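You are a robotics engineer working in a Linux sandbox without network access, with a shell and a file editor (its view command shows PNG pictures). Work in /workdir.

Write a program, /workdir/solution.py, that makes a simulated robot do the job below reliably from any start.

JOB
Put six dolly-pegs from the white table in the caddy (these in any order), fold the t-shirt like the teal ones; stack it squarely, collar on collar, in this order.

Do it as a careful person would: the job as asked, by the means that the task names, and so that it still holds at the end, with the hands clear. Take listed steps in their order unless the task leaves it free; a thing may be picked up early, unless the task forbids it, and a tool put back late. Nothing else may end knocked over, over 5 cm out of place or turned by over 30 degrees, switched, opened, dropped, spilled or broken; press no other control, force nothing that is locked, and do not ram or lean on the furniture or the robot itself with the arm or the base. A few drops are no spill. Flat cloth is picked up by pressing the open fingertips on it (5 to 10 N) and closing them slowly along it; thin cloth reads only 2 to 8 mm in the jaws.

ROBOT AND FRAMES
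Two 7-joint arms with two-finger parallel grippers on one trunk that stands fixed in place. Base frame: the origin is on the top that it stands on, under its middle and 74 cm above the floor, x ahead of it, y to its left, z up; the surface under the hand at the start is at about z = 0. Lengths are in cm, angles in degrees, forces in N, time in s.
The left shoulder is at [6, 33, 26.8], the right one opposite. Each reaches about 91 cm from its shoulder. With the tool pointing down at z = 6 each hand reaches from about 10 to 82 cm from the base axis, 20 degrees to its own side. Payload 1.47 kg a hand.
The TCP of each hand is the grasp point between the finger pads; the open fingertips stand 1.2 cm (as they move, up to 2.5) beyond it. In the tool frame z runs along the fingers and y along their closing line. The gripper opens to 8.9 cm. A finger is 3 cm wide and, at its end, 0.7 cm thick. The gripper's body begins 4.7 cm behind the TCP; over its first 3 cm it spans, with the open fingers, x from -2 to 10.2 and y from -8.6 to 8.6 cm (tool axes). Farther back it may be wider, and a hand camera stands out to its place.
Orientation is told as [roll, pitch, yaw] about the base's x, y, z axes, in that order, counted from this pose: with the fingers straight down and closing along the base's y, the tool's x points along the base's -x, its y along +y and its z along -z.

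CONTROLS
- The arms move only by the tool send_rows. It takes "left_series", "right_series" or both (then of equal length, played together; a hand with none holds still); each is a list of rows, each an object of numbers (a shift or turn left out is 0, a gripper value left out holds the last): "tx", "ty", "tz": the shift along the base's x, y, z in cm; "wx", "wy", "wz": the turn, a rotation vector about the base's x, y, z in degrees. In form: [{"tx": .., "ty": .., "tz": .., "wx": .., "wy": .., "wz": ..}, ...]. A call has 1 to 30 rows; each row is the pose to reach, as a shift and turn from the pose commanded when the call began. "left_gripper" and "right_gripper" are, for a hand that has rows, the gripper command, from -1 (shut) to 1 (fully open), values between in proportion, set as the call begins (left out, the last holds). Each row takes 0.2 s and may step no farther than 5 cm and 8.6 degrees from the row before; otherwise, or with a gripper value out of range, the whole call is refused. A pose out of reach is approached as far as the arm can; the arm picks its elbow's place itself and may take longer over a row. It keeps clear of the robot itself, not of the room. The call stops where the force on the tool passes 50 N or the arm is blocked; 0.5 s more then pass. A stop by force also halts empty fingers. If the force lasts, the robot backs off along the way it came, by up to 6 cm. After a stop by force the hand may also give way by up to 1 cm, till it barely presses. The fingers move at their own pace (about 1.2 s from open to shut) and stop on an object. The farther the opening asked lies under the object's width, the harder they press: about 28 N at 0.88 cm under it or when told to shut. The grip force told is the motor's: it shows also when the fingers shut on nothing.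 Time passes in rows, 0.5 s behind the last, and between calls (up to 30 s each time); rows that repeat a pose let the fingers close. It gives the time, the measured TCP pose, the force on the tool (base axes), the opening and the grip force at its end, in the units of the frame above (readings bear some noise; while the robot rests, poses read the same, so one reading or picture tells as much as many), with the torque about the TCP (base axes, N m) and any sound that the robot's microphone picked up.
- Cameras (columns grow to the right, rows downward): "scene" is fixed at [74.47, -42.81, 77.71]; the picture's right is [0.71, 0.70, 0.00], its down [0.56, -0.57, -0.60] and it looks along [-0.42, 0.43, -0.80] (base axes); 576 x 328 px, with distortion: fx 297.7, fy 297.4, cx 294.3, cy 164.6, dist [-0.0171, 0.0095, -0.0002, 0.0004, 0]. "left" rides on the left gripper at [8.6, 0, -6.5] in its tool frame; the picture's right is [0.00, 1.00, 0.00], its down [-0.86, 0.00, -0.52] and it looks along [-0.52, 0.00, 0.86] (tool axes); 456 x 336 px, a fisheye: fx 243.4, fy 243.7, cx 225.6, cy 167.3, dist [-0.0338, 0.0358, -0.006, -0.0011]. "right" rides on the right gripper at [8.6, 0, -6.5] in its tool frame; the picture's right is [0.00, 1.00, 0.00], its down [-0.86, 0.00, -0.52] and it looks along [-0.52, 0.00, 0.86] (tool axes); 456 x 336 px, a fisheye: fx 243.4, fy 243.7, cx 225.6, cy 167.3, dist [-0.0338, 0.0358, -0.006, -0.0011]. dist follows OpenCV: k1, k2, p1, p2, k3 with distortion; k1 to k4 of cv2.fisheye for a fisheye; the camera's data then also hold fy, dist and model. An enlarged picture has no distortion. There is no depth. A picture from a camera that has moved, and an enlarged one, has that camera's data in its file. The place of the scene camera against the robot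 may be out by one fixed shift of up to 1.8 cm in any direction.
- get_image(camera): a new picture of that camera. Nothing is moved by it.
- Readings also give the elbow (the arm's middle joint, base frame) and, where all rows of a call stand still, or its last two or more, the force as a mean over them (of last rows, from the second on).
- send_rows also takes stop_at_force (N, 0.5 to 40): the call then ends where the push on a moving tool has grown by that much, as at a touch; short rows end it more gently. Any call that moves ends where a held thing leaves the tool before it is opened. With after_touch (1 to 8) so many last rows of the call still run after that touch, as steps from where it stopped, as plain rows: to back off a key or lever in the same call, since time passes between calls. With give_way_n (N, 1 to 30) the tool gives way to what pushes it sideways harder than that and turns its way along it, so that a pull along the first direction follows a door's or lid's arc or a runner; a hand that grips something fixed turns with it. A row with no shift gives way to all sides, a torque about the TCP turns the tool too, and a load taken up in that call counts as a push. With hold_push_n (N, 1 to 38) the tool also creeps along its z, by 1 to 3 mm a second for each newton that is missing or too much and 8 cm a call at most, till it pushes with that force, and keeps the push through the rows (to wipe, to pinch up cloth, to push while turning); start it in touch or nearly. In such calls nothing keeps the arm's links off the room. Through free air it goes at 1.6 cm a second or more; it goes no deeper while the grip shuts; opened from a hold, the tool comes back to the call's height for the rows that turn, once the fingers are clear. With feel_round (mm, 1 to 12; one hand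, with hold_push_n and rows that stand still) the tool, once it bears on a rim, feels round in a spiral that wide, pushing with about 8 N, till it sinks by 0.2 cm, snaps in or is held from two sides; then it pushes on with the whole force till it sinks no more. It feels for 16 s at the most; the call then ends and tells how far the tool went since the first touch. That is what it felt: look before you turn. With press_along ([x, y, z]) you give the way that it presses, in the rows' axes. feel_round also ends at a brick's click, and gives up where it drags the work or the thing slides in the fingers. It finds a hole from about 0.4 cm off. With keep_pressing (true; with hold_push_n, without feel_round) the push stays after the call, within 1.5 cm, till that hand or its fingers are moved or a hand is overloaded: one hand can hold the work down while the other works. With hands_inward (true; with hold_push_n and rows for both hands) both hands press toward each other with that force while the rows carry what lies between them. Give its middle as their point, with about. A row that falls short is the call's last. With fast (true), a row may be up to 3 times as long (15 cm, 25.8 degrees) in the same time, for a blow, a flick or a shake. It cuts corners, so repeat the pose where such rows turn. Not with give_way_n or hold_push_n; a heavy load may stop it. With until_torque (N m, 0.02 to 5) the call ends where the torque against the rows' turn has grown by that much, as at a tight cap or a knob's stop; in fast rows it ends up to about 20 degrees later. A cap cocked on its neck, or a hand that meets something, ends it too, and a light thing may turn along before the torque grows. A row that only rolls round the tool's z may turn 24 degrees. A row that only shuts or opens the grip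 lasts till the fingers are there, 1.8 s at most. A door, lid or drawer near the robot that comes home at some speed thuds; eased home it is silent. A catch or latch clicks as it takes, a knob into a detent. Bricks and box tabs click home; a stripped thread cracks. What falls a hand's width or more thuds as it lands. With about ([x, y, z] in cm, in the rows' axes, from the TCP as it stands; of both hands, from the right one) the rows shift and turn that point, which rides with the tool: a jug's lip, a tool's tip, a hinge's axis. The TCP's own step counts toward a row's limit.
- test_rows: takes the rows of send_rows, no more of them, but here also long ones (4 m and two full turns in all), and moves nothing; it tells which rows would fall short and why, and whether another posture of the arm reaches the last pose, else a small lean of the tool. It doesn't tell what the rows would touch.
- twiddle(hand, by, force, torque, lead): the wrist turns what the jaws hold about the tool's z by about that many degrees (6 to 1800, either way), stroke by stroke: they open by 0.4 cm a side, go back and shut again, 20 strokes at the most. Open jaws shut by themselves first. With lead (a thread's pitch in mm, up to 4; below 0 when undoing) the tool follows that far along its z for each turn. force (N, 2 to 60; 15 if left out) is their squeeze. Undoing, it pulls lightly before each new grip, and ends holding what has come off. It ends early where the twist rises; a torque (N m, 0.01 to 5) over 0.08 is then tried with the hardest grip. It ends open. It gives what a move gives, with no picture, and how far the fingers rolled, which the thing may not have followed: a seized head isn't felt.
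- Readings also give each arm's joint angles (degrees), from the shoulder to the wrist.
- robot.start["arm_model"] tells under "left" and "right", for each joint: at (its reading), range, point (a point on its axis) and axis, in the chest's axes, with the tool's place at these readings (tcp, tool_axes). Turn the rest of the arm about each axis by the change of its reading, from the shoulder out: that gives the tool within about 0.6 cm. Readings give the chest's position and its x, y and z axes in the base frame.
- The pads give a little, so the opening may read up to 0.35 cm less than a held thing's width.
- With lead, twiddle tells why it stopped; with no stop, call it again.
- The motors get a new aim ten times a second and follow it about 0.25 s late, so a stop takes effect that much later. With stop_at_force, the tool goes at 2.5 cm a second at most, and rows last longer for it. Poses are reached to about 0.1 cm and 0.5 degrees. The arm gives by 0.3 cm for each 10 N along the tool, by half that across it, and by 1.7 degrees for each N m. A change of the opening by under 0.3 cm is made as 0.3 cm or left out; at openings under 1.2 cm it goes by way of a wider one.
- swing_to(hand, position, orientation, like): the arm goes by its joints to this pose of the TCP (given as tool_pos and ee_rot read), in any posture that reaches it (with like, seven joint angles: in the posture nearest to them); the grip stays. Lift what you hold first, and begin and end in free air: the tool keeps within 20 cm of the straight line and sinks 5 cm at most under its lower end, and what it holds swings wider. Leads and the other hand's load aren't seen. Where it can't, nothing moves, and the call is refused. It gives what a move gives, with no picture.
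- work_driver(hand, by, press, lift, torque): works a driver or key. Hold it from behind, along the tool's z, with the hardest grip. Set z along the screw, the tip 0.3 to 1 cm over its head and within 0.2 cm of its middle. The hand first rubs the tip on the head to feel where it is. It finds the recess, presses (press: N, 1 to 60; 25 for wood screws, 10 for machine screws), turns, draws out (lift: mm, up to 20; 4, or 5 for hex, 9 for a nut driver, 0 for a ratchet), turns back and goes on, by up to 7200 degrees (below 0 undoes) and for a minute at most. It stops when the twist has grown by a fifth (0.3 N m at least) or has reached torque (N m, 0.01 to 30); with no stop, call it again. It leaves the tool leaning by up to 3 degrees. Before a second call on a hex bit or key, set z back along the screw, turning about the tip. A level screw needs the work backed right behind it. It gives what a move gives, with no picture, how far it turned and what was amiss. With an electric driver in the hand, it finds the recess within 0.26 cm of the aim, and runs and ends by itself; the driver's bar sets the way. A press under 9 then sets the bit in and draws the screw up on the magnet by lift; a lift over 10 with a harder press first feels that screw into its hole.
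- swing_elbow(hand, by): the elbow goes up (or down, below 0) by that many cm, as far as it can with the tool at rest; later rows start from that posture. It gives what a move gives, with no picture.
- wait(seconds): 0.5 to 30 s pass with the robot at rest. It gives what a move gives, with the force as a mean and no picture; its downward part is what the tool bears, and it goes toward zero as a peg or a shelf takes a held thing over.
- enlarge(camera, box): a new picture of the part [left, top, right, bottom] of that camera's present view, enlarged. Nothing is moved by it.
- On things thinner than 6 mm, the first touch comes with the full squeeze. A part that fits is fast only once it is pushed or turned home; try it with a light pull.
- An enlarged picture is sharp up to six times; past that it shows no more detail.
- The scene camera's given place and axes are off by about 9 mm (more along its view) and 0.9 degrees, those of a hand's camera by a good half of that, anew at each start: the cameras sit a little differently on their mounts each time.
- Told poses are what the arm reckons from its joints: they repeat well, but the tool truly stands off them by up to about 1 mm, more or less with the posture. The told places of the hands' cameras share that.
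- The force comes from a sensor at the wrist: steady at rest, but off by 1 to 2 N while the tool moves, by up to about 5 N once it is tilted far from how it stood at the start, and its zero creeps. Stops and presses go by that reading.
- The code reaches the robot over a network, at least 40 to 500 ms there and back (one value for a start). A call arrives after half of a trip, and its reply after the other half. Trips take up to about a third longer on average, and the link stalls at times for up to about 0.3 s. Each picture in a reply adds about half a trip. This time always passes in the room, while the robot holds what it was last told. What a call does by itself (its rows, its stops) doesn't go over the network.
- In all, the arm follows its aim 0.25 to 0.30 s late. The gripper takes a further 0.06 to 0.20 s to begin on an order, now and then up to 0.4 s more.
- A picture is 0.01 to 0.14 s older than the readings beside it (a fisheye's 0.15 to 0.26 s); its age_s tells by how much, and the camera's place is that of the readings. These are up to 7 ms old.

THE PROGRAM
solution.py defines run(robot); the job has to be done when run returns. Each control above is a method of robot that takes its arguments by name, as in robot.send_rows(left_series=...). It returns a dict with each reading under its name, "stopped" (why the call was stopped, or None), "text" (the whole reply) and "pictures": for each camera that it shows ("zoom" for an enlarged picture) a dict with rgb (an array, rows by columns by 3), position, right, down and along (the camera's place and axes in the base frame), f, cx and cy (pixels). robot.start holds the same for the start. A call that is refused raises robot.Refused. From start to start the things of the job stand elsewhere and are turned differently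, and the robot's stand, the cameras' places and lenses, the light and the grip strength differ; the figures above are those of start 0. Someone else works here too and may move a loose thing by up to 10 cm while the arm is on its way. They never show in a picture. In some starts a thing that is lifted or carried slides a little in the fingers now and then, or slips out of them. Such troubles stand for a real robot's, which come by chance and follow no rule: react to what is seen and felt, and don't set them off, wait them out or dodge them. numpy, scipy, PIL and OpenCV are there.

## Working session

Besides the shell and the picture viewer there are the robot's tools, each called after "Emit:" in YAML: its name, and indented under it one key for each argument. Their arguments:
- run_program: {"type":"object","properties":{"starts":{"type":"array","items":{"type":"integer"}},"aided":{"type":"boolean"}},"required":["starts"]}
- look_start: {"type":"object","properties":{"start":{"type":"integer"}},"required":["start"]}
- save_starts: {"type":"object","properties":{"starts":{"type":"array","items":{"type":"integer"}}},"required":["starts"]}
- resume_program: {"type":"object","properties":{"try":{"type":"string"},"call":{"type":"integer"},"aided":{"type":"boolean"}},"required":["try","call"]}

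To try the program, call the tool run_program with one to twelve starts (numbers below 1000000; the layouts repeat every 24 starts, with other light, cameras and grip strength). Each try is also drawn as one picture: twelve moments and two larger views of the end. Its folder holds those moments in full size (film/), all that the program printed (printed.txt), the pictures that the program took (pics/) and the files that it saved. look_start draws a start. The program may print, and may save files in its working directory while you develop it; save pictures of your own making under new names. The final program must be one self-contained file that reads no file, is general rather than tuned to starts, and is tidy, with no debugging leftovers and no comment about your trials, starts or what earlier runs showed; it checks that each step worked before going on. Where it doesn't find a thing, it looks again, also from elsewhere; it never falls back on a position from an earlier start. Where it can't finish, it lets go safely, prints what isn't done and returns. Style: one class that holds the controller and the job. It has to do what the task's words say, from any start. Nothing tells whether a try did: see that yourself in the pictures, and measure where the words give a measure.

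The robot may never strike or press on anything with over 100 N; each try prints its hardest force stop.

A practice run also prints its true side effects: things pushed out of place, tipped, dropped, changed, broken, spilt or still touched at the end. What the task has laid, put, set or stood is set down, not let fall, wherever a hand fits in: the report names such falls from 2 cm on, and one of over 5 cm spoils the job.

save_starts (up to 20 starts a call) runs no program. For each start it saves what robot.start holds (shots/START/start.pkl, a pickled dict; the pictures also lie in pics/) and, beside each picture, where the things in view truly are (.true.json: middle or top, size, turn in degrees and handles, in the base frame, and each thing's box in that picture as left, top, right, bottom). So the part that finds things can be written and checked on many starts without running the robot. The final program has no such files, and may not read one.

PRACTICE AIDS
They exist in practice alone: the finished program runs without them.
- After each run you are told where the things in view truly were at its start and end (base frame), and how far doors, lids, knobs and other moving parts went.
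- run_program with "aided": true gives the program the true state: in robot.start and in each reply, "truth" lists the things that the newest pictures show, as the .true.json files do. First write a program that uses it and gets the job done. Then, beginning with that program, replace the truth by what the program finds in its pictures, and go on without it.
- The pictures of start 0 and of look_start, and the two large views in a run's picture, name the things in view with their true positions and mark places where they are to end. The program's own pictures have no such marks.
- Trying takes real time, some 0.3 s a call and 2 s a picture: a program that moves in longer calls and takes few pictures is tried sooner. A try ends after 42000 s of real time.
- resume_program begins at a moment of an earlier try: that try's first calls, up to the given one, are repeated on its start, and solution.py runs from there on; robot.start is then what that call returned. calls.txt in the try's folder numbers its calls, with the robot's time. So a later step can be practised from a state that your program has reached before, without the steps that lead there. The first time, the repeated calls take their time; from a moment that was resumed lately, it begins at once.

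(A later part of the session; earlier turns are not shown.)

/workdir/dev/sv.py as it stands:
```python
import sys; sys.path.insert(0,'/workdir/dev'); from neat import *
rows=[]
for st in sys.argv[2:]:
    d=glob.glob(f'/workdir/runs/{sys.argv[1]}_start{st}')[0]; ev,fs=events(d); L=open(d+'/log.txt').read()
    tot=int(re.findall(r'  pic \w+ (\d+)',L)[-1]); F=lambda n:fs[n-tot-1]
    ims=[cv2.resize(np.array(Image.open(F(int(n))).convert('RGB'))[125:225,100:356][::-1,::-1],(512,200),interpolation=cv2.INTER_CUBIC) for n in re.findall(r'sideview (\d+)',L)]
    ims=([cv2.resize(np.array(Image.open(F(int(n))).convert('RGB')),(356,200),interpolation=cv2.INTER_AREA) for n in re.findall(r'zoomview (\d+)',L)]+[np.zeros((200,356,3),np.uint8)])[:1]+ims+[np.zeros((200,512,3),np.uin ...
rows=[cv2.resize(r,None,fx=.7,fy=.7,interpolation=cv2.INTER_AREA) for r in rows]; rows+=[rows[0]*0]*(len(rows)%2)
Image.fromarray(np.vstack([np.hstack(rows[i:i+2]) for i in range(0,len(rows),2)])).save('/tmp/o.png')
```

```bash
cd /workdir && cat src/3_eye.py src/4_pegs.py
```

```text
    # -------------------------------------------------------------------- vision

    def picture(self, hand):
        picture = self.robot.get_image(camera=hand)["pictures"][hand]
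        return self.classify(hand, picture)

    @staticmethod
    def classify(hand, picture):
        """Adds a mask for each kind of thing, at twice the size, by its colour against the table's."""
        rgb = cv2.GaussianBlur(cv2.resize(picture["rgb"].astype(np.float32), None, fx=2, fy=2), (0, 0), 1.4)
        sample = rgb[::6, ::6].reshape(-1, 3)
        grey = sample[sample.min(1) > 0.72 * sample.max(1)]
        white = np.median(grey[grey.sum(1) >= 0.8 * np.percentile(grey.sum(1), 95)], 0)
        tone = np.log((rgb + 4) / (white + 4))
        red, blue, light = tone[..., 0] - tone[..., 1], tone[..., 2] - tone[..., 1], tone.mean(2)
        shirt = (red > 0.19) & (red - blue > 0.44)
        vivid = cv2.dilate((red - blue > 0.72).astype(np.uint8), np.ones((11, 11))) > 0
        masks = {
            "shirt": shirt,
            "print": (red > 0.25) & (blue > -0.1),
            "pile": (red < -0.28) & (blue < 0.2) & (blue > -0.15),
            "caddy": (red < -0.17) & (blue > 0.22) & (blue - red > 0.42),
            "peg": (red > 0.04) & (blue < -0.05) & (red - blue > 0.15) & (light > -1.1) & ~vivid,
            "table": (np.abs(red) < 0.08) & (np.abs(blue) < 0.12) & (light > -0.55)}
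        return dict(picture, hand=hand, **{kind: mask.astype(np.uint8) for kind, mask in masks.items()})

    def on_plane(self, picture, pixels, z, mount=None):
        """Where the rays through mask pixels meet the level z."""
        mount = self.mount[picture["hand"]] if mount is None else mount
        axes = np.array([picture["right"], picture["down"], picture["along"]], float).T
        eye = picture["position"] + axes @ mount[:3]
        axes = axes @ Rotation.from_rotvec(mount[3:], degrees=True).as_matrix()
        flat = (pixels / 2 - 0.25 - [picture["cx"], picture["cy"]]) / [picture["f"], picture["fy"]]
        radius = np.linalg.norm(flat, axis=1) + 1e-9
        slopes = np.linspace(0, 1.3, 200)
        slope = np.interp(radius, slopes * np.polyval([*picture["dist"][::-1], 1], slopes ** 2), slopes)
        rays = np.column_stack([flat * (np.sin(slope) / radius)[:, None], np.cos(slope)]) @ axes.T
        return eye[:2] + rays[:, :2] * (z - eye[2]) / np.minimum(rays[:, 2:], -0.05)

    def blobs(self, picture, kind, z, least, most):
        """Patches of one kind whose area at the level z lies between least and most."""
        mask = cv2.morphologyEx(picture[kind], cv2.MORPH_CLOSE, np.ones((5, 5)))
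        for contour in cv2.findContours(mask, cv2.RETR_EXTERNAL, cv2.CHAIN_APPROX_NONE)[0]:
            if len(contour) < 30:
                continue
            pixels = contour[:, 0]
            outline = self.on_plane(picture, pixels, z)
            moments = cv2.moments(outline.astype(np.float32))
            if least < moments["m00"] < most:
                whole = (pixels.min() > 2 and pixels[:, 0].max() < mask.shape[1] - 3
                         and pixels[:, 1].max() < 2 * CLEAR_ROWS)
                yield SimpleNamespace(
                    pixels=pixels, outline=outline, area=moments["m00"], whole=whole,
                    centre=np.array([moments["m10"], moments["m01"]]) / moments["m00"])

    def fit_box(self, picture, blob, bottom, top):
        """Gives a blob the place and size (length, width) of the upright box that it shows."""
        layers = [self.on_plane(picture, blob.pixels, z) for z in (top, bottom)]
        _, (first, second), angle = cv2.minAreaRect(layers[0].astype(np.float32))
        frame = np.array([0, 0, wrap(angle + 90 * (second > first), 180)])
        layers = relative(frame, np.array(layers))
        low, high = layers.min(1).max(0), layers.max(1).min(0)
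        blob.place = np.r_[beside(frame, *(low + high) / 2), frame[2]]
        blob.size = high - low
        return blob

    def spot_peg(self, picture):
        """Peg-sized wooden things with bare table, or the shirt, around them."""
        for blob in self.blobs(picture, "peg", PEG_WIDTH / 2, 4, 24):
            self.fit_box(picture, blob, 0.4, 1.3)
            patch = cv2.fillConvexPoly(np.zeros_like(picture["peg"]), cv2.convexHull(blob.pixels), 1)
            reach = int(0.3 * np.sqrt(patch.sum())) + 3
            inner = cv2.dilate(patch, np.ones((3, 3)), iterations=reach)
            ring = cv2.dilate(inner, np.ones((3, 3)), iterations=reach) > inner
            blob.on_cloth = picture["shirt"][ring].mean() > 0.3
            if (abs(blob.size[0] - PEG_LENGTH) < 1.6 and blob.size[1] < 2.8
                    and (picture["table"] | picture["shirt"])[ring].mean() > 0.5):
                yield blob

    def spot_caddy(self, picture):
        """The caddy, and the area that its contents cover."""
        for blob in self.blobs(picture, "caddy", CADDY_HEIGHT, 90, 400):
            inside = cv2.fillPoly(np.zeros_like(picture["caddy"]), [blob.pixels], 1) > 0
            blob.contents = blob.area * (1 - picture["caddy"][inside].mean())
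            yield self.fit_box(picture, blob, 0.5, CADDY_HEIGHT)

    def spot_pile(self, picture):
        """The pile; its collar end is the one with a notch."""
        for blob in self.blobs(picture, "pile", PILE_HEIGHT, 250, 700):
            self.fit_box(picture, blob, 1.0, PILE_HEIGHT - 0.5)
            along, across = relative(blob.place, blob.outline).T
            middle = along[np.abs(across) < 2]
            if (along.max() - middle.max()) - (middle.min() - along.min()) > 0.6:
                blob.place[2] += 180
            yield blob

    def spot_shirt(self, picture):
        """The spread shirt: its heading is its line of symmetry, away from the sleeves."""
        for blob in self.blobs(picture, "shirt", 0.3, 1000, 3000):
            outline = cKDTree(blob.outline)

            def mismatch(heading):
                frame = np.r_[blob.centre, heading]
                along, across = relative(frame, blob.outline[::4]).T
                return outline.query(beside(frame, along, -across))[0].mean()

            heading = min(np.arange(-90, 90, 4), key=mismatch)
            frame = np.r_[blob.centre, min(heading + np.arange(-3, 3, 0.2), key=mismatch)]
            along, across = relative(frame, blob.outline).T
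            if along[np.abs(across) > 0.9 * across.max()].mean() > 0:
                frame[2] += 180
                along, across = -along, -across
            blob.place = np.r_[beside(frame, (along.min() + along.max()) / 2), frame[2]]
            blob.size = np.array([np.ptp(along), np.ptp(across)])
            blob.skew = mismatch(frame[2])
            yield blob

    def spot_strip(self, picture):
        """The shirt with its sides folded under, centred on its waist."""
        for blob in self.blobs(picture, "shirt", 0.8, 450, 1400):
            self.fit_box(picture, blob, 0.6, 1.0)
            along, across = relative(blob.place, blob.outline).T
            edges = [np.median(across[(np.abs(along) < 4) & (across * side > 0)]) for side in (-1, 1)]
            blob.place[:2], blob.waist = beside(blob.place, 0.0, np.mean(edges)), np.ptp(edges)
            yield blob

    def spot_stack(self, picture):
        """The folded shirt on top of the pile."""
        for blob in self.blobs(picture, "shirt", PILE_HEIGHT + 1.5, 200, 900):
            yield self.fit_box(picture, blob, PILE_HEIGHT + 0.5, PILE_HEIGHT + 1.5)

    def spot_print(self, picture):
        return self.blobs(picture, "print", 0.4, 15, 45)

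    def viewpoints(self, hand, target, height, turn=180, aside=0.0):
        """Reachable poses that show a point of the table, the most nearly overhead first.

        turn is the hand's yaw from the arm's own direction; aside is how far, in camera
        heights, the camera stands to one side of the point.
        """
        azimuth = bearing(target - self.base[hand])
        yaw = azimuth + turn
        out, lower, tilt = np.array(list(product(np.arange(-28, 29, 4), (1, 0.85, 0.7), (0, -8)))).T
        eye = target + np.outer(out, unit(azimuth)) + aside * height * unit(yaw + 90)
        ahead = (target - eye) @ unit(yaw)
        pitch = 17 + tilt - np.degrees(np.arctan2(ahead, height * lower))
        poses = pose(eye, height * lower, yaw, pitch)
        poses[:, :3] -= turn_of(poses).apply(TOOL_DOWN @ CAMERA)
        usable = ((self.ease({hand: poses[:, None]}) > 0.5) & (poses[:, 2] > 9) & (np.abs(out) < 0.9 * height)
                  & ((poses[:, :2] - self.base[hand]) @ unit(azimuth) > 10))
        order = np.argsort(np.abs(out) + 40 * (1 - lower) - tilt / 2)
        return poses[order[usable[order]]]

    def look(self, hand, target, height, **options):
        """A picture of a point of the table, or None if the hand cannot get one."""
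        if self.opening(hand) < FULL_OPENING - 1 and hand not in self.holding:
            self.grip([hand], FULL_OPENING)
        for viewpoint in self.viewpoints(hand, target, height, **options)[:3]:
            if self.go_alone(hand, viewpoint):
                return self.picture(hand)
        return None

    @staticmethod
    def nearest(blobs, point, within):
        near = [blob for blob in blobs if np.linalg.norm(blob.centre - point) < within]
        return min(near, key=lambda blob: np.linalg.norm(blob.centre - point), default=None)

    def measure(self, kind, near, height, hand=LEFT, yaw=None):
        """Looks from above at a thing until it is seen whole.

        near is a point, or a place whose heading tells which way round the thing lies.
        """
        target = near[:2]
        for eye, turn, scale in ((hand, 0, 1), (hand, 0, 1.1), (hand, -40, 1.2), (OTHER[hand], 0, 1.1),
                                 (hand, 40, 1.2), (OTHER[hand], -40, 1.2)):
            turn += 180 if yaw is None else yaw - bearing(target - self.base[eye])
            picture = self.look(eye, target, height * scale, turn=turn)
            blob = picture and self.nearest(getattr(self, "spot_" + kind)(picture), target, 22)
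            if blob and blob.whole:
                if len(near) == 3:
                    quarters = round((near[2] - blob.place[2]) / 90)
                    blob.place[2] += 90 * quarters
                    blob.size = np.roll(blob.size, quarters)
                self.seen[kind] = blob
                return blob
            if blob:
                target = blob.centre
        raise RuntimeError(f"the {kind} could not be seen")

    def in_place(self, hand, kind, top):
        """Whether a thing, as a hand sees it now, still lies within the outline last measured."""
        picture, hull = self.picture(hand), ConvexHull(self.seen[kind].outline).equations
        mask = picture["shirt" if kind in ("strip", "stack") else kind]
        contours = cv2.findContours(mask, cv2.RETR_EXTERNAL, cv2.CHAIN_APPROX_NONE)[0]
        if not contours:
            return False
        pixels = max(contours, key=cv2.contourArea)[:, 0]
        outside = np.min([(self.on_plane(picture, pixels, z) @ hull[:, :2].T + hull[:, 2]).max(1)
                          for z in np.linspace(0, top, 6)], 0)
        return np.mean(outside > 1.0) < 0.03

    def calibrate(self, hand):
        """Finds how a hand's camera sits on its mount from several views of the shirt's print."""
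        target, sights = self.seen["print"].centre, []
        for turn, height, aside in ((100, 21, 0), (110, 42, 0.4), (180, 42, -0.4),
                                    (180, 21, 0.4), (260, 21, -0.2), (250, 42, 0.2)):
            picture = self.look(hand, target, height, turn=turn, aside=aside)
            blob = picture and self.nearest(self.spot_print(picture), target, 5)
            if blob and blob.whole:
                sights.append((picture, blob))
        if len(sights) >= 3:
            self.mount[hand] = self.fit_mount(sights)

    def fit_mount(self, sights):
        def residuals(mount):
            centres = []
            for picture, blob in sights:
                outline = self.on_plane(picture, blob.pixels, 0.4, mount)
                after = np.roll(outline, 1, 0)
                weights = outline[:, 0] * after[:, 1] - outline[:, 1] * after[:, 0]
                centres.append(weights @ (outline + after) / (3 * weights.sum()))
            return np.r_[(centres - np.mean(centres, 0)).ravel() / 0.08, mount / 0.35]

        return least_squares(residuals, np.zeros(6), loss="soft_l1", f_scale=2).x

    def sweep(self, hand):
        """Pictures of all the table within a hand's reach, the middle of the table first."""
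        for inward, radius in ((40, 54), (0, 54), (55, 24), (-5, 24), (-40, 48), (-65, 26), (105, 26)):
            picture = self.look(hand, self.base[hand] + radius * unit(-SIDE[hand] * inward), 46)
            if picture:
                self.take_stock(picture)
                yield picture

    def take_stock(self, picture):
        """Notes the things within reach that a picture shows."""
        for kind in ("print", "pile", "caddy", "peg"):
            for blob in getattr(self, "spot_" + kind)(picture):
                if np.linalg.norm(blob.centre - self.base[picture["hand"]]) > 88:
                    continue
                if kind != "peg":
                    self.seen.setdefault(kind, blob)
                elif blob.whole and not self.nearest(self.pegs, blob.centre, 2.5):
                    self.pegs.append(blob)

    def search(self, kind, hand):
        """Sweeps the table until a thing has been seen."""
        for eye in (hand, OTHER[hand]):
            if kind in self.seen or any(kind in self.seen for _ in self.sweep(eye)):
                return self.seen[kind]
        raise RuntimeError(f"no {kind} was found")

    # ---------------------------------------------------------------------- pegs

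    @staticmethod
    def approach(poses):
        """The way down to poses: along the fingers, then straight down past the caddy's rim."""
        return np.stack([withdrawn(raised(poses, 5.5), 6), raised(poses, 5.5), poses], -2)

    def room_by_caddy(self, poses):
        """The room between the caddy and a hand at rows of poses."""
        caddy, axes = self.seen["caddy"], turn_of(poses).as_matrix() @ TOOL_DOWN
        balls = poses[:, None, :3] + HAND_BALLS[:, :3] @ axes.transpose(0, 2, 1)
        outside = np.maximum(gap(caddy.place, caddy.size, balls[..., :2]), 0)
        above = np.maximum(balls[..., 2] - CADDY_HEIGHT, 0)
        return (np.hypot(outside, above) - HAND_BALLS[:, 3]).min(1) + 0.5

    def peg_holds(self, hand, place, floor, in_caddy=False):
        """Poses that hold a peg lying at a place, by pitch and then by roll and way round, with their costs."""
        pitch, roll, flip = np.meshgrid((0, -8, 10, 20, 28), (0, 10, -10, 20, -20), (0, 180), indexing="ij")
        height = 0.25 + 1.5 * np.abs(np.sin(np.radians(pitch))) + 2.0 * np.abs(np.sin(np.radians(roll)))
        poses = pose(place[:2], floor + height, place[2] + flip, pitch, roll).reshape(-1, 6)
        room = self.ease({hand: self.approach(poses)})
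        if in_caddy:
            room[np.abs(poses[:, 5]) > 15] = -9
        else:
            room = np.minimum(room, self.room_by_caddy(poses))
        cost = (2 * height ** 2).ravel() + np.maximum(2.5 - room, 0) + 100 * (room < 0)
        return poses.reshape(5, -1, 6), cost.reshape(5, -1)

    def slot(self, number, heading):
        """The place and the floor of a peg's slot in the caddy: two layers of three."""
        frame = self.seen["caddy"].place + [0, 0, heading]
        spacing = 2.7 if number < 3 and heading == 0 else 3.05
        return (np.r_[beside(frame, 0.0, spacing * (0, 1, -1)[number % 3]), frame[2]],
                CADDY_FLOOR + PEG_WIDTH * (number >= 3))

    def next_slot(self, skip=0):
        """The layers cross each other as squarely as the right arm's reach allows."""
        number = min(self.pegs_in, PEG_COUNT - 1)
        if len(self.layers) <= number // 3:
            headings = self.layers[0] + np.array([90, 60, -60, 35, -35, 0]) if self.layers else (90, 0)
            costs = [max(self.peg_holds(RIGHT, *self.slot(number + n, heading), True)[1].min()
                         for n in range(3))
                     + 0.6 * rank for rank, heading in enumerate(headings)]
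            self.layers.append(headings[np.argmin(costs)])
        return self.slot(number - number % 3 + (number + skip) % 3, self.layers[number // 3])

    def spare_place(self):
        """A free place that both hands reach, for passing a peg from one to the other."""
        spots = np.array(list(product(np.arange(28, 56, 3.0), np.arange(-30, 1, 3.0))))
        room = np.min([gap(thing.place, thing.size, spots)
                       for thing in [self.seen["caddy"], self.seen["shirt"], *self.pegs]], 0)
        room -= np.maximum(np.linalg.norm(spots - self.base[LEFT], axis=1) - 66, 0)
        return np.r_[spots[room.argmax()], 0]

    def plan_peg(self, peg):
        """The hand, its pose at the peg, its pose where the peg goes, and whether that is the caddy."""
        plans = []
        for hand in HANDS:
            picks, pick_costs = self.peg_holds(hand, peg.place, 0.6 * peg.on_cloth)
            for in_caddy, goal in ((True, self.next_slot()), (False, (self.spare_place(), 0))):
                puts, put_costs = self.peg_holds(hand, *goal, in_caddy)
                costs = pick_costs.min(1) + put_costs.min(1) + 0.5 * (hand == LEFT) + 30 * (not in_caddy)
                row = costs.argmin()
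                plans.append((costs[row], hand, picks[row, pick_costs[row].argmin()],
                              puts[row, put_costs[row].argmin()], in_caddy))
        cost, *plan = min(plans, key=lambda plan: plan[0])
        if cost > 100:
            raise RuntimeError("a peg is out of reach")
        return plan

    def holds_peg(self, hand):
        if not 0.9 < self.opening(hand) < 2.4:
            self.holding.discard(hand)
        return hand in self.holding

    def take_peg(self, peg):
        """Picks a peg up, looking again from close above it; its plan, or None if that failed."""
        for _ in range(4):
            hand, pick, put, in_caddy = self.plan_peg(peg)
            self.grip([hand], FULL_OPENING)
            close = (self.go_alone(hand, self.approach(pick)[0])
                     and self.nearest(self.spot_peg(self.picture(hand)), peg.centre, 1.5))
            if close and abs(wrap(close.place[2] - pick[3], 180)) < 12:
                break
            peg = self.measure("peg", peg.centre, 30, hand)
        else:
            return None
        self.table_marks.append(close.centre)
        self.pegs = [other for other in self.pegs if np.linalg.norm(other.centre - close.centre) > 2]
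        pick[:2], pick[3] = close.place[:2], pick[3] + wrap(close.place[2] - pick[3], 180)
        way = self.approach(pick)
        if (self.move({hand: [way[1], raised(pick, 2.5)]}, step=2, opening=3.4)
                and self.move({hand: pick}, step=0.4, stop_at_force=5)):
            self.grip([hand], 0)
            self.holding.add(hand)
            if not self.holds_peg(hand):
                self.grip([hand], 3.4)
        self.move({hand: way[1::-1]}, step=2.5)
        return (hand, put, in_caddy) if self.holds_peg(hand) else None

    def set_peg_down(self, hand, put, in_caddy):
        """Carries the held peg over, lowers it until it touches and lets go; True if it got there."""
        taken = 0
        for _ in range(6):
            way = self.approach(put)
            arrived = self.go_alone(hand, way[0])
            if not self.holds_peg(hand):
                return False
            if arrived and (not in_caddy or self.in_place(hand, "caddy", CADDY_HEIGHT)):
                if self.move({hand: [way[1], raised(put, 2.2)]}, step=1, stop_at_force=6):
                    depth = self.next_slot()[1] - CADDY_FLOOR if in_caddy else 0
                    self.move({hand: raised(put, -depth - 0.1)}, step=0.25, stop_at_force=3.5)
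                settled = self.pose_of(hand)[2] < put[2] + (1.0 if taken < 2 else 2.0)
                if self.holds_peg(hand) and settled:
                    self.move({hand: raised(self.pose_of(hand), 0.25)})
                    self.holding.discard(hand)
                    self.grip([hand], 2.3)
                    self.move({hand: way[1::-1]}, step=2)
                    return True
                self.move({hand: way[1::-1]}, step=2.5)
                taken += 1
            self.measure("caddy", self.seen["caddy"].place, 34, hand)
            goal = self.next_slot(taken) if in_caddy else (self.spare_place(), 0)
            puts, costs = self.peg_holds(hand, *goal, in_caddy)
            row = np.abs(puts[:, 0, 4] - put[4]).argmin()
            put = puts[row, costs[row].argmin()]
        raise RuntimeError("a peg could not be set down")

    def put_pegs_away(self):
        """Stows pegs until a sweep of the table shows none."""
        self.measure("caddy", self.search("caddy", RIGHT).centre, 34, RIGHT)
        for _ in range(4 * PEG_COUNT):
            for hand in (RIGHT,) if self.pegs_in == PEG_COUNT else (RIGHT, LEFT):
                if self.pegs or any(self.pegs for _ in self.sweep(hand)):
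                    break
            else:
                break
            try:
                held = self.take_peg(self.pegs.pop(0))
            except RuntimeError:
                continue
            if held:
                before = self.seen["caddy"]
                arrived = self.set_peg_down(*held)
                after = self.measure("caddy", before.place, 34, held[0])
                self.pegs_in += bool(arrived and held[2] or after.contents > before.contents + 5)
        if self.pegs or self.pegs_in < PEG_COUNT:
            raise RuntimeError(f"only {self.pegs_in} of {PEG_COUNT} are known to be in the caddy")
```

```bash
cd /workdir && ls runs | grep 017 && cat /tmp/v.py && python3 dev/sv.py 017 $(ls runs | grep '^017_start' | sed 's/017_start//' | sort -n | tr '\n' ' ')
```

```text
017_start1
017_start11
017_start13
017_start15
017_start16
017_start20
017_start23
017_start3
017_start4
017_start6
017_start7
017_start8
VARIANTS = {}
for i, lay in enumerate([3, 6, 13, 23, 8, 16, 11, 1, 4, 7, 15, 20]):
    w, t = [(17.2, 0), (17.2, 1.6), (16.4, 1.6), (17.0, 3.2)][i // 3]
    VARIANTS[lay] = dict(STRIP_WIDTH=w, TAPER=t, **[dict(TWIST=0), dict(TWIST=7), dict(TWIST=0, TAUT=0.4)][i % 3])
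```

View /tmp/o.png

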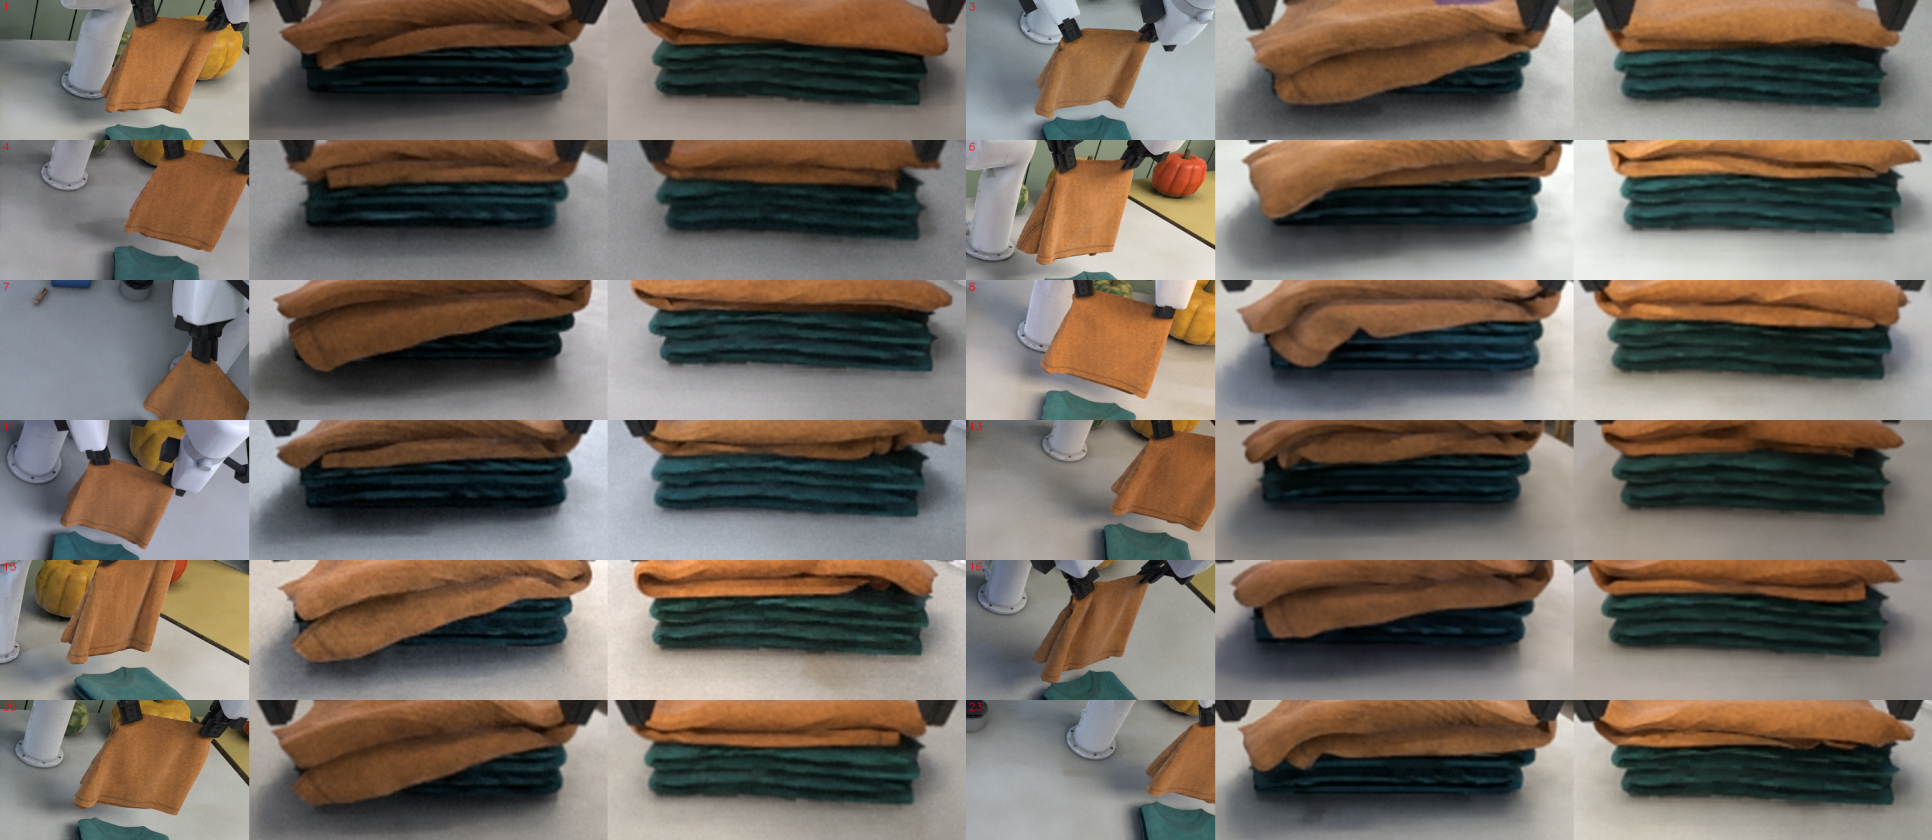

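```bash
cd /workdir && python3 dev/neat.py 017 3 6 13 23 8 16 11 1 4 7 15 20
```

```text
(no output)
```

View /tmp/o.png

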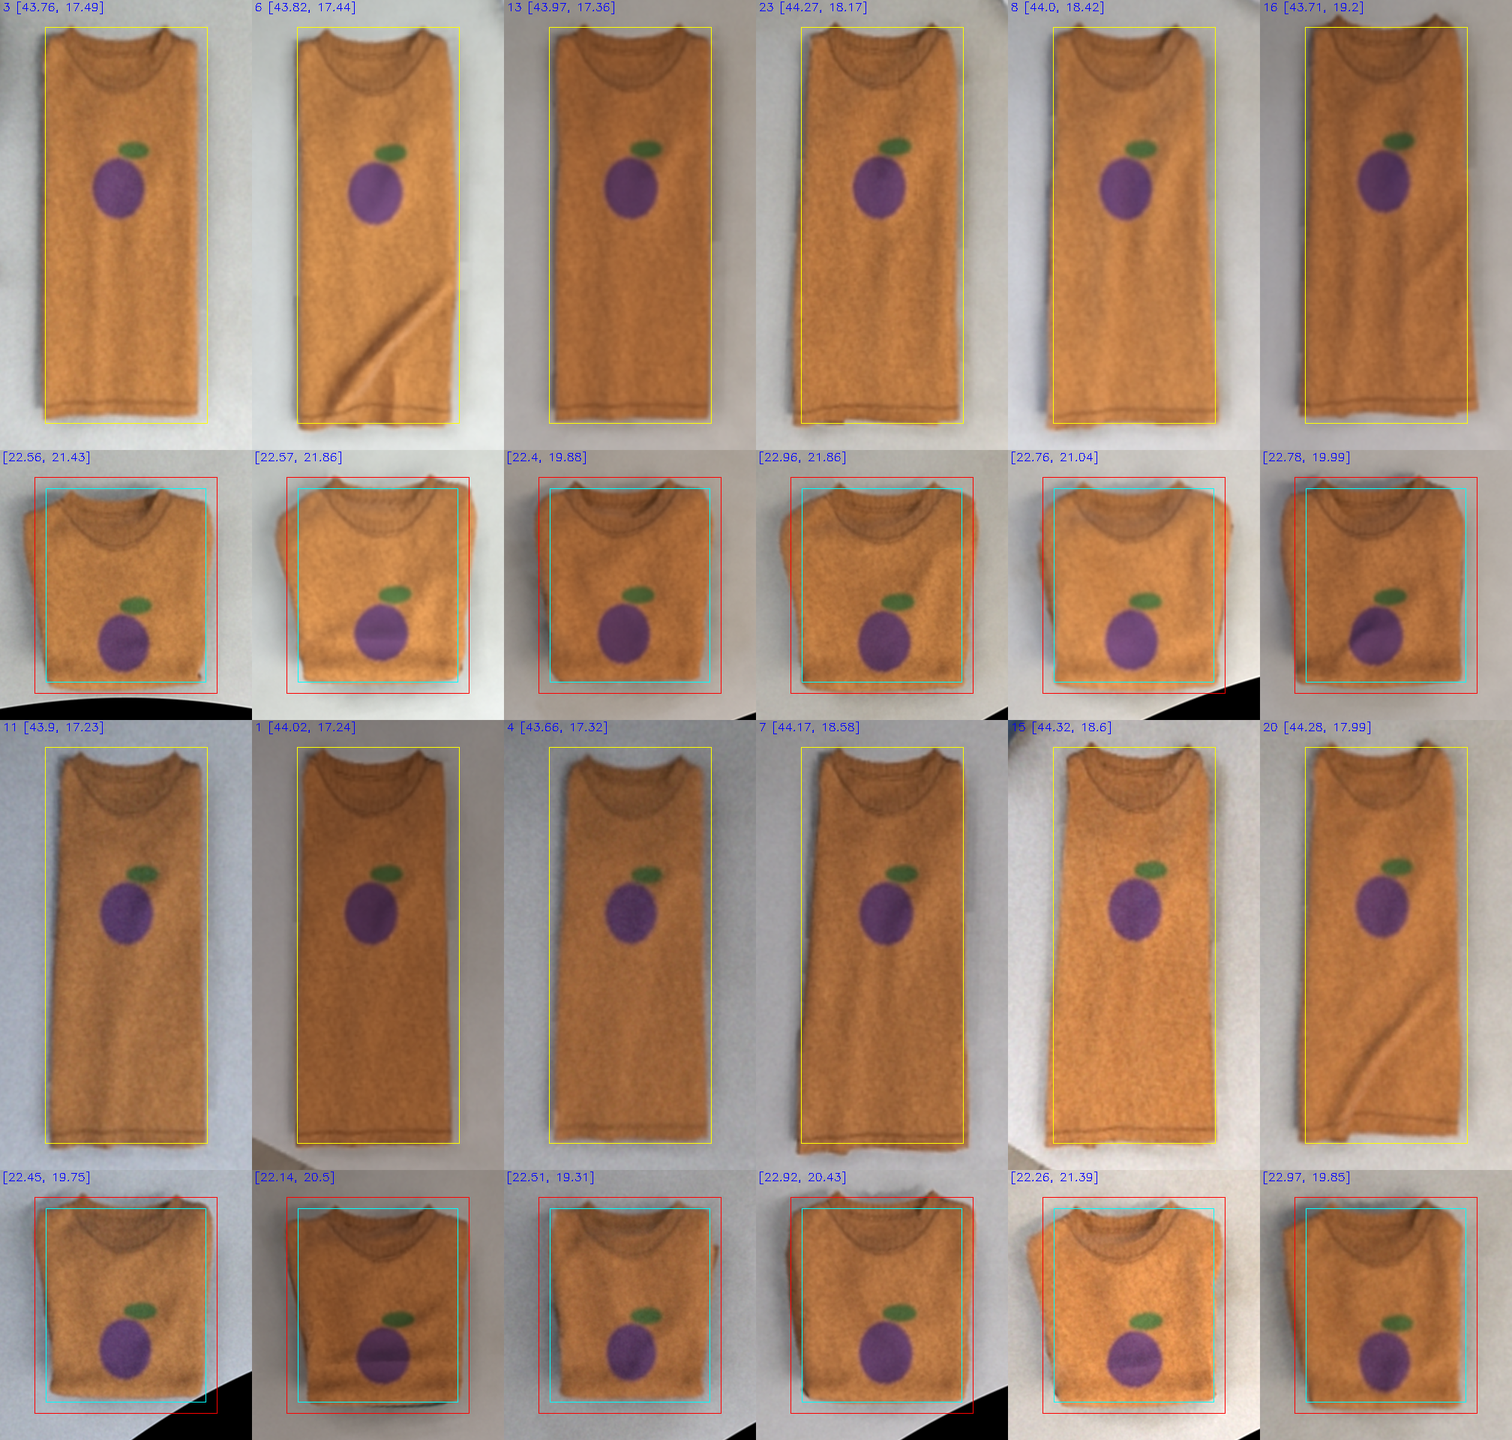

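```bash
cd /workdir && for s in 3 13 23 8 11 1 4 7 15 6 16 20; do echo "== $s"; grep -E "^plan_strip" runs/017_start$s/log.txt | cut -c1-80; grep -E "^measure \['shirt" runs/017_start$s/log.txt | tail -1 | grep -o "'place': [^]]*]"; awk '/^pinch/{n++} n==1 && /^  send/{print}' runs/017_start$s/log.txt | head -5 | sed -E 's/\{[^}]*\} \[[^]]*\]//; s/ +/ /g' | cut -c1-230; done
```

```text
== 3
plan_strip [] -> [42.3, 14.8, 0.0] 
'place': [46.27, 23.83, 0.0]
 send 16 None l [ 62.3 9.7 34.2 -179.9 -0.6 7.1] F[-0.5, -0.4, -0.2] w0.37 g27.9 | r [ 24.3 9.4 34.4 179.8 0.1 0.4] F[0.2, 0.1, -1.0] w0.37 g27.8
 send 1 0 l [ 62.3 9.7 34.2 -179.9 -0.6 7.1] F[-0.7, -0.3, -0.2] w0.37 g27.6 | r [ 24.3 9.4 34.4 179.8 0.1 0.4] F[0.3, 0.3, -0.6] w0.37 g27.8
 send 19 None l [ 62.7 6.8 1.1 179.9 0.5 0.2] F[-0.9, 0.1, 0.1] w0.37 g27.9 | r [ 24.5 6.7 1. -179.9 0. -0.2] F[0.6, 0.3, 0.0] w0.37 g28.2
 send 1 3.0 l [ 62.6 6.7 1.1 179.9 0.4 0.2] F[-0.2, -0.2, 0.0] w2.96 g0.1 | r [ 24.4 6.8 1. -179.8 -0.5 -0.2] F[0.0, 0.3, -0.1] w2.96 g0.0
 send 5 None l [ 62.7 5.7 14.9 179.8 0.2 -0.2] F[-0.3, -0.4, 0.1] w2.96 g0.0 | r [ 24.4 5.7 14.9 -179.7 -0.4 0.1] F[-0.4, 0.4, -0.3] w2.96 g0.1
== 13
plan_strip [] -> [41.0, 13.0, 2.0] 
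'place': [45.04, 19.02, 2.0]
 send 16 None l [ 61.4 8.7 34.2 -177.8 0. 7.7] F[-0.6, -0.2, -0.2] w0.51 g2.8 | r [ 23. 6.9 34.6 -178.2 -0.1 0.1] F[0.8, -0.3, -0.3] w0.39 g22.6
 send 1 0 l [ 61.4 8.6 34.4 -177.9 -0.1 8.2] F[-0.6, 0.1, -0.3] w0.51 g2.8 | r [ 23. 7. 34.6 -178.2 -0.1 0.1] F[0.7, -0.3, -0.3] w0.39 g23.1
 send 19 None l [ 61.9 5.7 1. -178.2 0. -0.4] F[-0.9, 0.1, 0.1] w0.51 g2.8 | r [ 23.3 4.3 1. -178. -0.2 -0.1] F[1.0, 0.1, 0.2] w0.35 g23.1
 send 1 3.0 l [ 61.9 5.7 0.9 -178.2 0. -0.4] F[0.0, -0.1, 0.0] w3.0 g0.0 | r [ 23.3 4.3 1. -177.8 -0.2 0.1] F[0.3, -0.2, 0.2] w3.0 g0.0
 send 5 None l [ 61.9 4.7 14.9 -178.2 0. -0.4] F[0.0, 0.0, -0.2] w3.0 g0.2 | r [ 23.4 3.3 15. -177.8 -0.1 0. ] F[0.0, -0.3, 0.1] w2.96 g0.1
== 23
plan_strip [] -> [35.6, 17.2, 3.6] 
'place': [35.61, 17.23, 3.6]
 send 16 None l [ 56.3 13.4 34.8 -176.3 -0.2 2.6] F[-0.5, 0.1, -0.5] w0.39 g27.9 | r [ 17.7 11. 34.6 -176.2 -0.2 0. ] F[0.9, 0.3, 0.0] w0.44 g7.0
 send 1 0 l [ 56.3 13.3 34.8 -176.3 -0.1 2.6] F[-0.3, 0.2, -0.3] w0.39 g27.9 | r [ 17.7 11. 34.6 -176.2 -0.2 0. ] F[0.9, 0.1, 0.1] w0.44 g7.1
 send 19 None l [ 56.9 10. 1. -176.3 0. 0. ] F[-0.8, 0.4, 0.3] w0.39 g28.0 | r [ 18.1 8.4 1. -176.4 0.1 -0.1] F[0.7, 0.3, -0.1] w0.44 g7.6
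 send 1 3.0 l [ 56.8 10.1 1. -176.4 0. 0.1] F[0.1, 0.0, 0.0] w2.99 g0.1 | r [ 18. 8.4 1. -176.4 0.1 -0.1] F[0.2, -0.2, 0.3] w3.04 g0.0
 send 5 None l [ 56.8 9. 15. -176.4 0. 0. ] F[0.4, 0.2, -0.2] w2.99 g0.1 | r [ 18.1 7.3 15. -176.5 0.1 -0.1] F[0.2, 0.5, 0.0] w3.04 g0.0
== 8
plan_strip [] -> [36.8, 18.1, 2.4] 
'place': [42.82, 24.11, 2.4]
 send 16 None l [ 57.3 13.5 34.6 -177.7 -0.5 3.6] F[-0.8, 0.1, 0.2] w0.38 g27.3 | r [ 19. 12.2 34.4 -177.4 -0.3 0.3] F[1.0, 0.3, 0.2] w0.45 g8.3
 send 1 0 l [ 57.3 13.6 34.6 -177.7 -0.4 3.6] F[-0.7, -0.1, 0.1] w0.38 g27.9 | r [ 19. 12.2 34.4 -177.4 -0.3 0.3] F[1.1, 0.2, 0.1] w0.45 g8.5
 send 19 None l [ 57.6 10.5 1.1 -177.5 0.1 -0.1] F[-1.2, 0.4, 1.2] w0.38 g27.7 | r [ 19.3 9.7 1. -177.5 0.2 0.1] F[1.0, 0.6, 0.9] w0.45 g8.6
 send 1 3.0 l [ 57.6 10.5 1. -177.5 0.1 -0.1] F[0.1, 0.0, 0.5] w3.01 g0.1 | r [ 19.2 9.7 1. -177.6 0.2 0.1] F[0.0, 0.4, 0.3] w3.04 g0.0
 send 5 None l [ 57.6 9.6 15. -177.5 0. -0.1] F[0.1, 0.1, 0.3] w3.01 g0.0 | r [ 19.2 8.7 14.9 -177.5 0.2 0.2] F[-0.2, 0.4, 0.1] w3.04 g0.1
== 11
plan_strip [] -> [44.0, 19.2, 10.0] 
'place': [45.99, 19.15, 0.0]
 send 16 None l [ 64.8 17.6 34.1 -170.1 -0.4 8. ] F[-1.6, -0.3, -0.2] w0.49 g7.1 | r [ 27. 11.2 34. -170.2 -0.4 0.3] F[0.8, 0.1, 0.0] w0.45 g7.5
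 send 1 0 l [ 64.8 17.6 34.1 -170.1 -0.4 8. ] F[-1.3, -0.3, 0.0] w0.49 g7.1 | r [ 26.9 11.2 34. -170.2 -0.4 0.3] F[1.1, 0.2, 0.0] w0.45 g7.5
 send 19 None l [ 65.6 14.8 1.1 -169.9 -0.2 -0.3] F[-1.4, -0.3, 1.0] w0.49 g6.5 | r [ 27.6 8.8 1. -170. -0.1 0. ] F[0.9, 0.3, 0.5] w0.45 g6.9
 send 1 3.0 l [ 65.6 14.7 1. -170. -0.2 -0.3] F[-0.8, 0.3, 0.6] w2.97 g0.1 | r [ 27.6 8.8 1. -170. -0.1 0. ] F[0.1, -0.1, 0.4] w3.01 g0.0
 send 5 None l [ 65.8 13.8 15. -170. -0.2 -0.3] F[-0.7, 0.3, 0.7] w2.97 g0.0 | r [ 27.8 7.8 15. -170. -0.1 0. ] F[0.3, 0.0, 0.1] w3.04 g0.1
== 1
plan_strip [] -> [47.3, 16.5, 27.2] 
'place': [47.28, 16.46, -2.8]
 send 16 None l [ 67.6 21.3 34.2 -152.9 -0.2 13.8] F[-1.1, -0.4, -0.1] w0.44 g9.1 | r [ 33.2 3.9 33.9 -152.8 0.1 0.5] F[0.5, 0.3, -0.2] w0.4 g9.3
 send 1 0 l [ 67.6 21.3 34.1 -152.9 -0.2 13.8] F[-0.9, -0.6, -0.2] w0.44 g8.5 | r [ 33.2 3.9 33.9 -152.9 0.1 0.5] F[0.6, 0.3, -0.2] w0.4 g9.6
 send 19 None l [ 69.2 18.8 1.1 -152.9 0.3 0. ] F[-0.8, -0.4, 0.4] w0.44 g8.6 | r [ 34.6 1.6 1. -152.6 -0.2 -0.1] F[0.3, 0.6, 0.2] w0.4 g10.0
 send 1 3.0 l [ 69.2 18.7 1.1 -152.9 -0.2 -0.1] F[-0.5, -0.3, 0.3] w3.04 g0.1 | r [ 34.5 1.6 1. -152.6 -0.2 -0.1] F[-0.4, 0.2, 0.1] w3.0 g0.1
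 send 5 None l [ 69.7 17.9 15. -152.9 -0.2 -0.1] F[-0.7, 0.1, 0.0] w3.04 g0.1 | r [ 35. 0.7 15. -152.6 -0.1 -0.1] F[-0.4, -0.2, -0.3] w3.0 g0.0
== 4
plan_strip [] -> [42.1, 16.5, 1.0] 
'place': [48.08, 19.55, 1.0]
 send 16 None l [ 62.3 11.8 34.1 -179.2 -0.1 6.4] F[-0.4, -0.1, -0.3] w0.4 g28.1 | r [ 24.2 11.4 33.8 -179. -0.3 0.2] F[-0.1, 0.6, -0.2] w0.44 g6.5
 send 1 0 l [ 62.3 11.8 34.1 -179.2 -0.1 6.4] F[-0.2, -0.1, -0.2] w0.4 g27.2 | r [ 24.2 11.4 33.8 -179. -0.3 0.2] F[0.2, 0.5, 0.1] w0.44 g6.7
 send 19 None l [ 62.7 8.9 1.1 -178.9 0.3 -0.1] F[-0.7, -0.1, 0.3] w0.4 g27.4 | r [ 24.3 8.9 1.1 -179.2 0. -0.4] F[0.5, -0.1, 0.3] w0.4 g6.4
 send 1 3.0 l [ 62.5 8.8 1. -179. 0.1 -0.1] F[-0.1, 0.0, 0.2] w3.0 g0.0 | r [ 24.3 8.9 1.1 -179.2 0. 0.2] F[-0.1, -0.1, 0.1] w3.0 g0.0
 send 5 None l [ 62.6 7.8 15. -179. 0. -0.1] F[0.2, 0.5, -0.3] w3.0 g0.1 | r [ 24.3 7.8 15. -179.2 0.1 -0.1] F[-0.3, 0.4, 0.3] w3.0 g0.0
== 7
plan_strip [] -> [42.4, 19.8, 8.6] 
'place': [46.37, 22.78, -1.4]
 send 16 None l [ 63.2 17.5 34.8 -171.6 -0.3 6.7] F[-1.1, 0.0, 0.1] w0.41 g27.6 | r [ 25.1 12.3 34.2 -171.5 -0.4 0.4] F[0.7, 0.1, -0.5] w0.41 g8.3
 send 1 0 l [ 63.2 17.5 34.7 -171.6 -0.3 6.7] F[-0.9, 0.0, -0.1] w0.41 g27.5 | r [ 25.1 12.3 34.2 -171.6 -0.4 0.4] F[0.6, 0.0, -0.6] w0.41 g8.3
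 send 19 None l [ 64. 14.2 1.1 -171.3 -0.1 0.3] F[-1.2, 0.1, 0.7] w0.41 g28.0 | r [ 25.6 9.9 1. -171.2 -0.2 -0.3] F[0.7, 0.2, 0.2] w0.41 g8.0
 send 1 3.0 l [ 64. 14.1 1.1 -171.3 -0.1 0.3] F[-0.3, 0.2, 0.5] w3.0 g0.1 | r [ 25.6 9.9 1. -171.2 0.3 0. ] F[0.1, -0.3, -0.4] w3.0 g0.1
 send 5 None l [ 64.1 13.1 15.1 -171.3 -0.1 0.3] F[-0.1, 0.0, 0.5] w3.0 g0.1 | r [ 25.7 8.9 15. -171.2 0.3 -0.1] F[0.2, -0.1, 0.0] w3.0 g0.0
== 15
plan_strip [] -> [46.2, 16.0, 30.0] 
'place': [46.16, 18.96, 0.0]
 send 16 None l [ 66.6 21.5 34.9 -150. -0.2 13.5] F[-0.5, 0.1, -0.7] w0.37 g28.4 | r [ 32.6 2.6 34.3 -149.6 -0.7 0.3] F[0.4, 0.4, -0.4] w0.44 g7.4
 send 1 0 l [ 66.6 21.5 34.9 -150. -0.2 13.5] F[-0.5, 0.1, -0.6] w0.37 g27.6 | r [ 32.6 2.6 34.3 -149.6 -0.7 0.3] F[0.6, 0.4, -0.5] w0.44 g7.6
 send 19 None l [ 68.4 18.7 1. -150.1 0. 0.2] F[-0.4, 0.1, 0.3] w0.37 g28.1 | r [ 34. 0.6 0.9 -150.2 0.3 -0.3] F[0.4, 0.4, 0.6] w0.44 g7.3
 send 1 3.0 l [ 68.4 18.8 1. -150.1 0.1 0.2] F[0.2, 0.3, -0.2] w2.96 g0.1 | r [ 34. 0.6 0.9 -150.2 0.3 -0.3] F[-0.3, -0.2, 0.1] w3.03 g0.1
 send 5 None l [ 68.9 17.9 15.1 -150.1 -0.1 0.1] F[0.0, 0.3, 0.0] w2.96 g0.1 | r [ 34.5 -0.3 15. -150.2 0.3 -0.2] F[-0.1, -0.2, -0.5] w3.03 g0.0
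== 6
plan_strip [] -> [35.2, 18.0, 8.6] 
'place': [39.24, 24.02, -1.4]
 send 16 None l [ 55.9 16. 34.4 -171.6 -0.4 2.2] F[-0.3, -0.4, 0.1] w0.37 g27.7 | r [ 18.1 10. 34.4 -171.6 -0.1 0.6] F[0.7, 0.2, -0.1] w0.44 g8.3
 send 1 0 l [ 55.9 16. 34.4 -171.6 -0.4 2.2] F[-0.5, -0.4, 0.0] w0.37 g27.8 | r [ 18.2 10. 34.4 -171.6 -0.1 0.6] F[0.6, 0.0, -0.2] w0.44 g8.2
 send 19 None l [ 56.7 13.1 1. -171.6 0. 0.2] F[-1.0, 0.2, 0.2] w0.37 g27.7 | r [ 18.7 7.3 1.1 -171.1 -0.1 -0.1] F[0.8, 1.0, 0.6] w0.44 g8.2
 send 1 3.0 l [ 56.7 13.1 1. -171.6 0. 0.1] F[0.0, 0.1, -0.1] w2.96 g0.1 | r [ 18.7 7.3 1.1 -171. -0.1 0. ] F[-0.1, 0.4, 0.1] w3.03 g0.1
 send 5 None l [ 56.8 12.1 15. -171.6 0. 0.2] F[0.8, -0.1, 0.1] w2.96 g0.1 | r [ 18.9 6.3 15.1 -171. -0.1 -0.1] F[-0.2, 0.5, 0.3] w3.03 g0.0
== 16
plan_strip [] -> [40.4, 12.7, 1.6] 
'place': [40.37, 18.75, 1.6]
 send 16 None l [ 60.7 7.9 34.6 -178.4 -0.4 7.8] F[-0.8, -0.2, -0.5] w0.43 g22.0 | r [ 22.3 7. 34.4 -178.4 -0.2 -0.1] F[1.3, -0.2, -0.3] w0.41 g5.9
 send 1 0 l [ 60.7 8. 34.6 -178.4 -0.4 7.8] F[-0.8, 0.1, -0.3] w0.43 g21.6 | r [ 22.3 7.1 34.4 -178.4 -0.2 0. ] F[1.3, 0.1, -0.3] w0.41 g6.0
 send 19 None l [ 61.2 4.9 1.2 -178.3 0.3 0. ] F[-1.0, 0.2, 0.6] w0.43 g21.9 | r [ 22.6 4.6 1. -178.3 0.3 0. ] F[1.2, 0.2, 0.4] w0.41 g5.8
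 send 1 3.0 l [ 61.2 4.8 1. -178.3 0.3 0. ] F[0.0, -0.1, 0.3] w2.97 g0.0 | r [ 22.6 4.6 1. -178.3 0.3 0.3] F[0.6, 0.4, 0.4] w3.0 g0.1
 send 5 None l [ 61.2 3.9 15. -178.3 0.3 0. ] F[0.2, 0.1, 0.2] w2.97 g0.0 | r [ 22.6 3.6 15. -178.3 0.3 0.2] F[0.4, 0.7, -0.5] w3.0 g0.1
== 20
plan_strip [] -> [42.3, 15.9, 0.2] 
'place': [46.25, 18.91, 0.2]
 send 16 None l [ 62.4 10.5 34.5 -179.7 -0.8 6.9] F[-0.8, -0.1, -1.0] w0.41 g27.7 | r [ 24.2 10.9 34. -179.6 -0.1 0.6] F[0.5, 0.2, -0.8] w0.35 g28.0
 send 1 0 l [ 62.4 10.5 34.6 -179.7 -0.7 7. ] F[-0.9, 0.0, -0.3] w0.41 g27.5 | r [ 24.2 11. 34. -179.6 -0.1 0.6] F[0.5, 0.1, -0.3] w0.35 g27.9
 send 19 None l [ 62.8 7.2 1.1 -179.7 0.5 0.2] F[-1.3, 0.1, 0.0] w0.41 g28.6 | r [ 24.2 8.6 1. 180. -0.2 0. ] F[0.9, 0.2, 0.1] w0.35 g27.8
 send 1 3.0 l [ 62.8 7.3 1.1 -179.7 0.5 -0.3] F[-0.4, 0.0, -0.1] w2.99 g0.0 | r [ 24.2 8.6 1. 180. -0.2 0. ] F[0.0, 0.0, 0.0] w2.96 g0.0
 send 5 None l [ 62.7 6.3 15. -179.6 0. -0.3] F[-0.2, 0.0, -0.9] w2.99 g0.0 | r [ 24.2 7.5 14.9 180. -0.2 0. ] F[0.2, -0.1, -0.1] w2.96 g0.0
```

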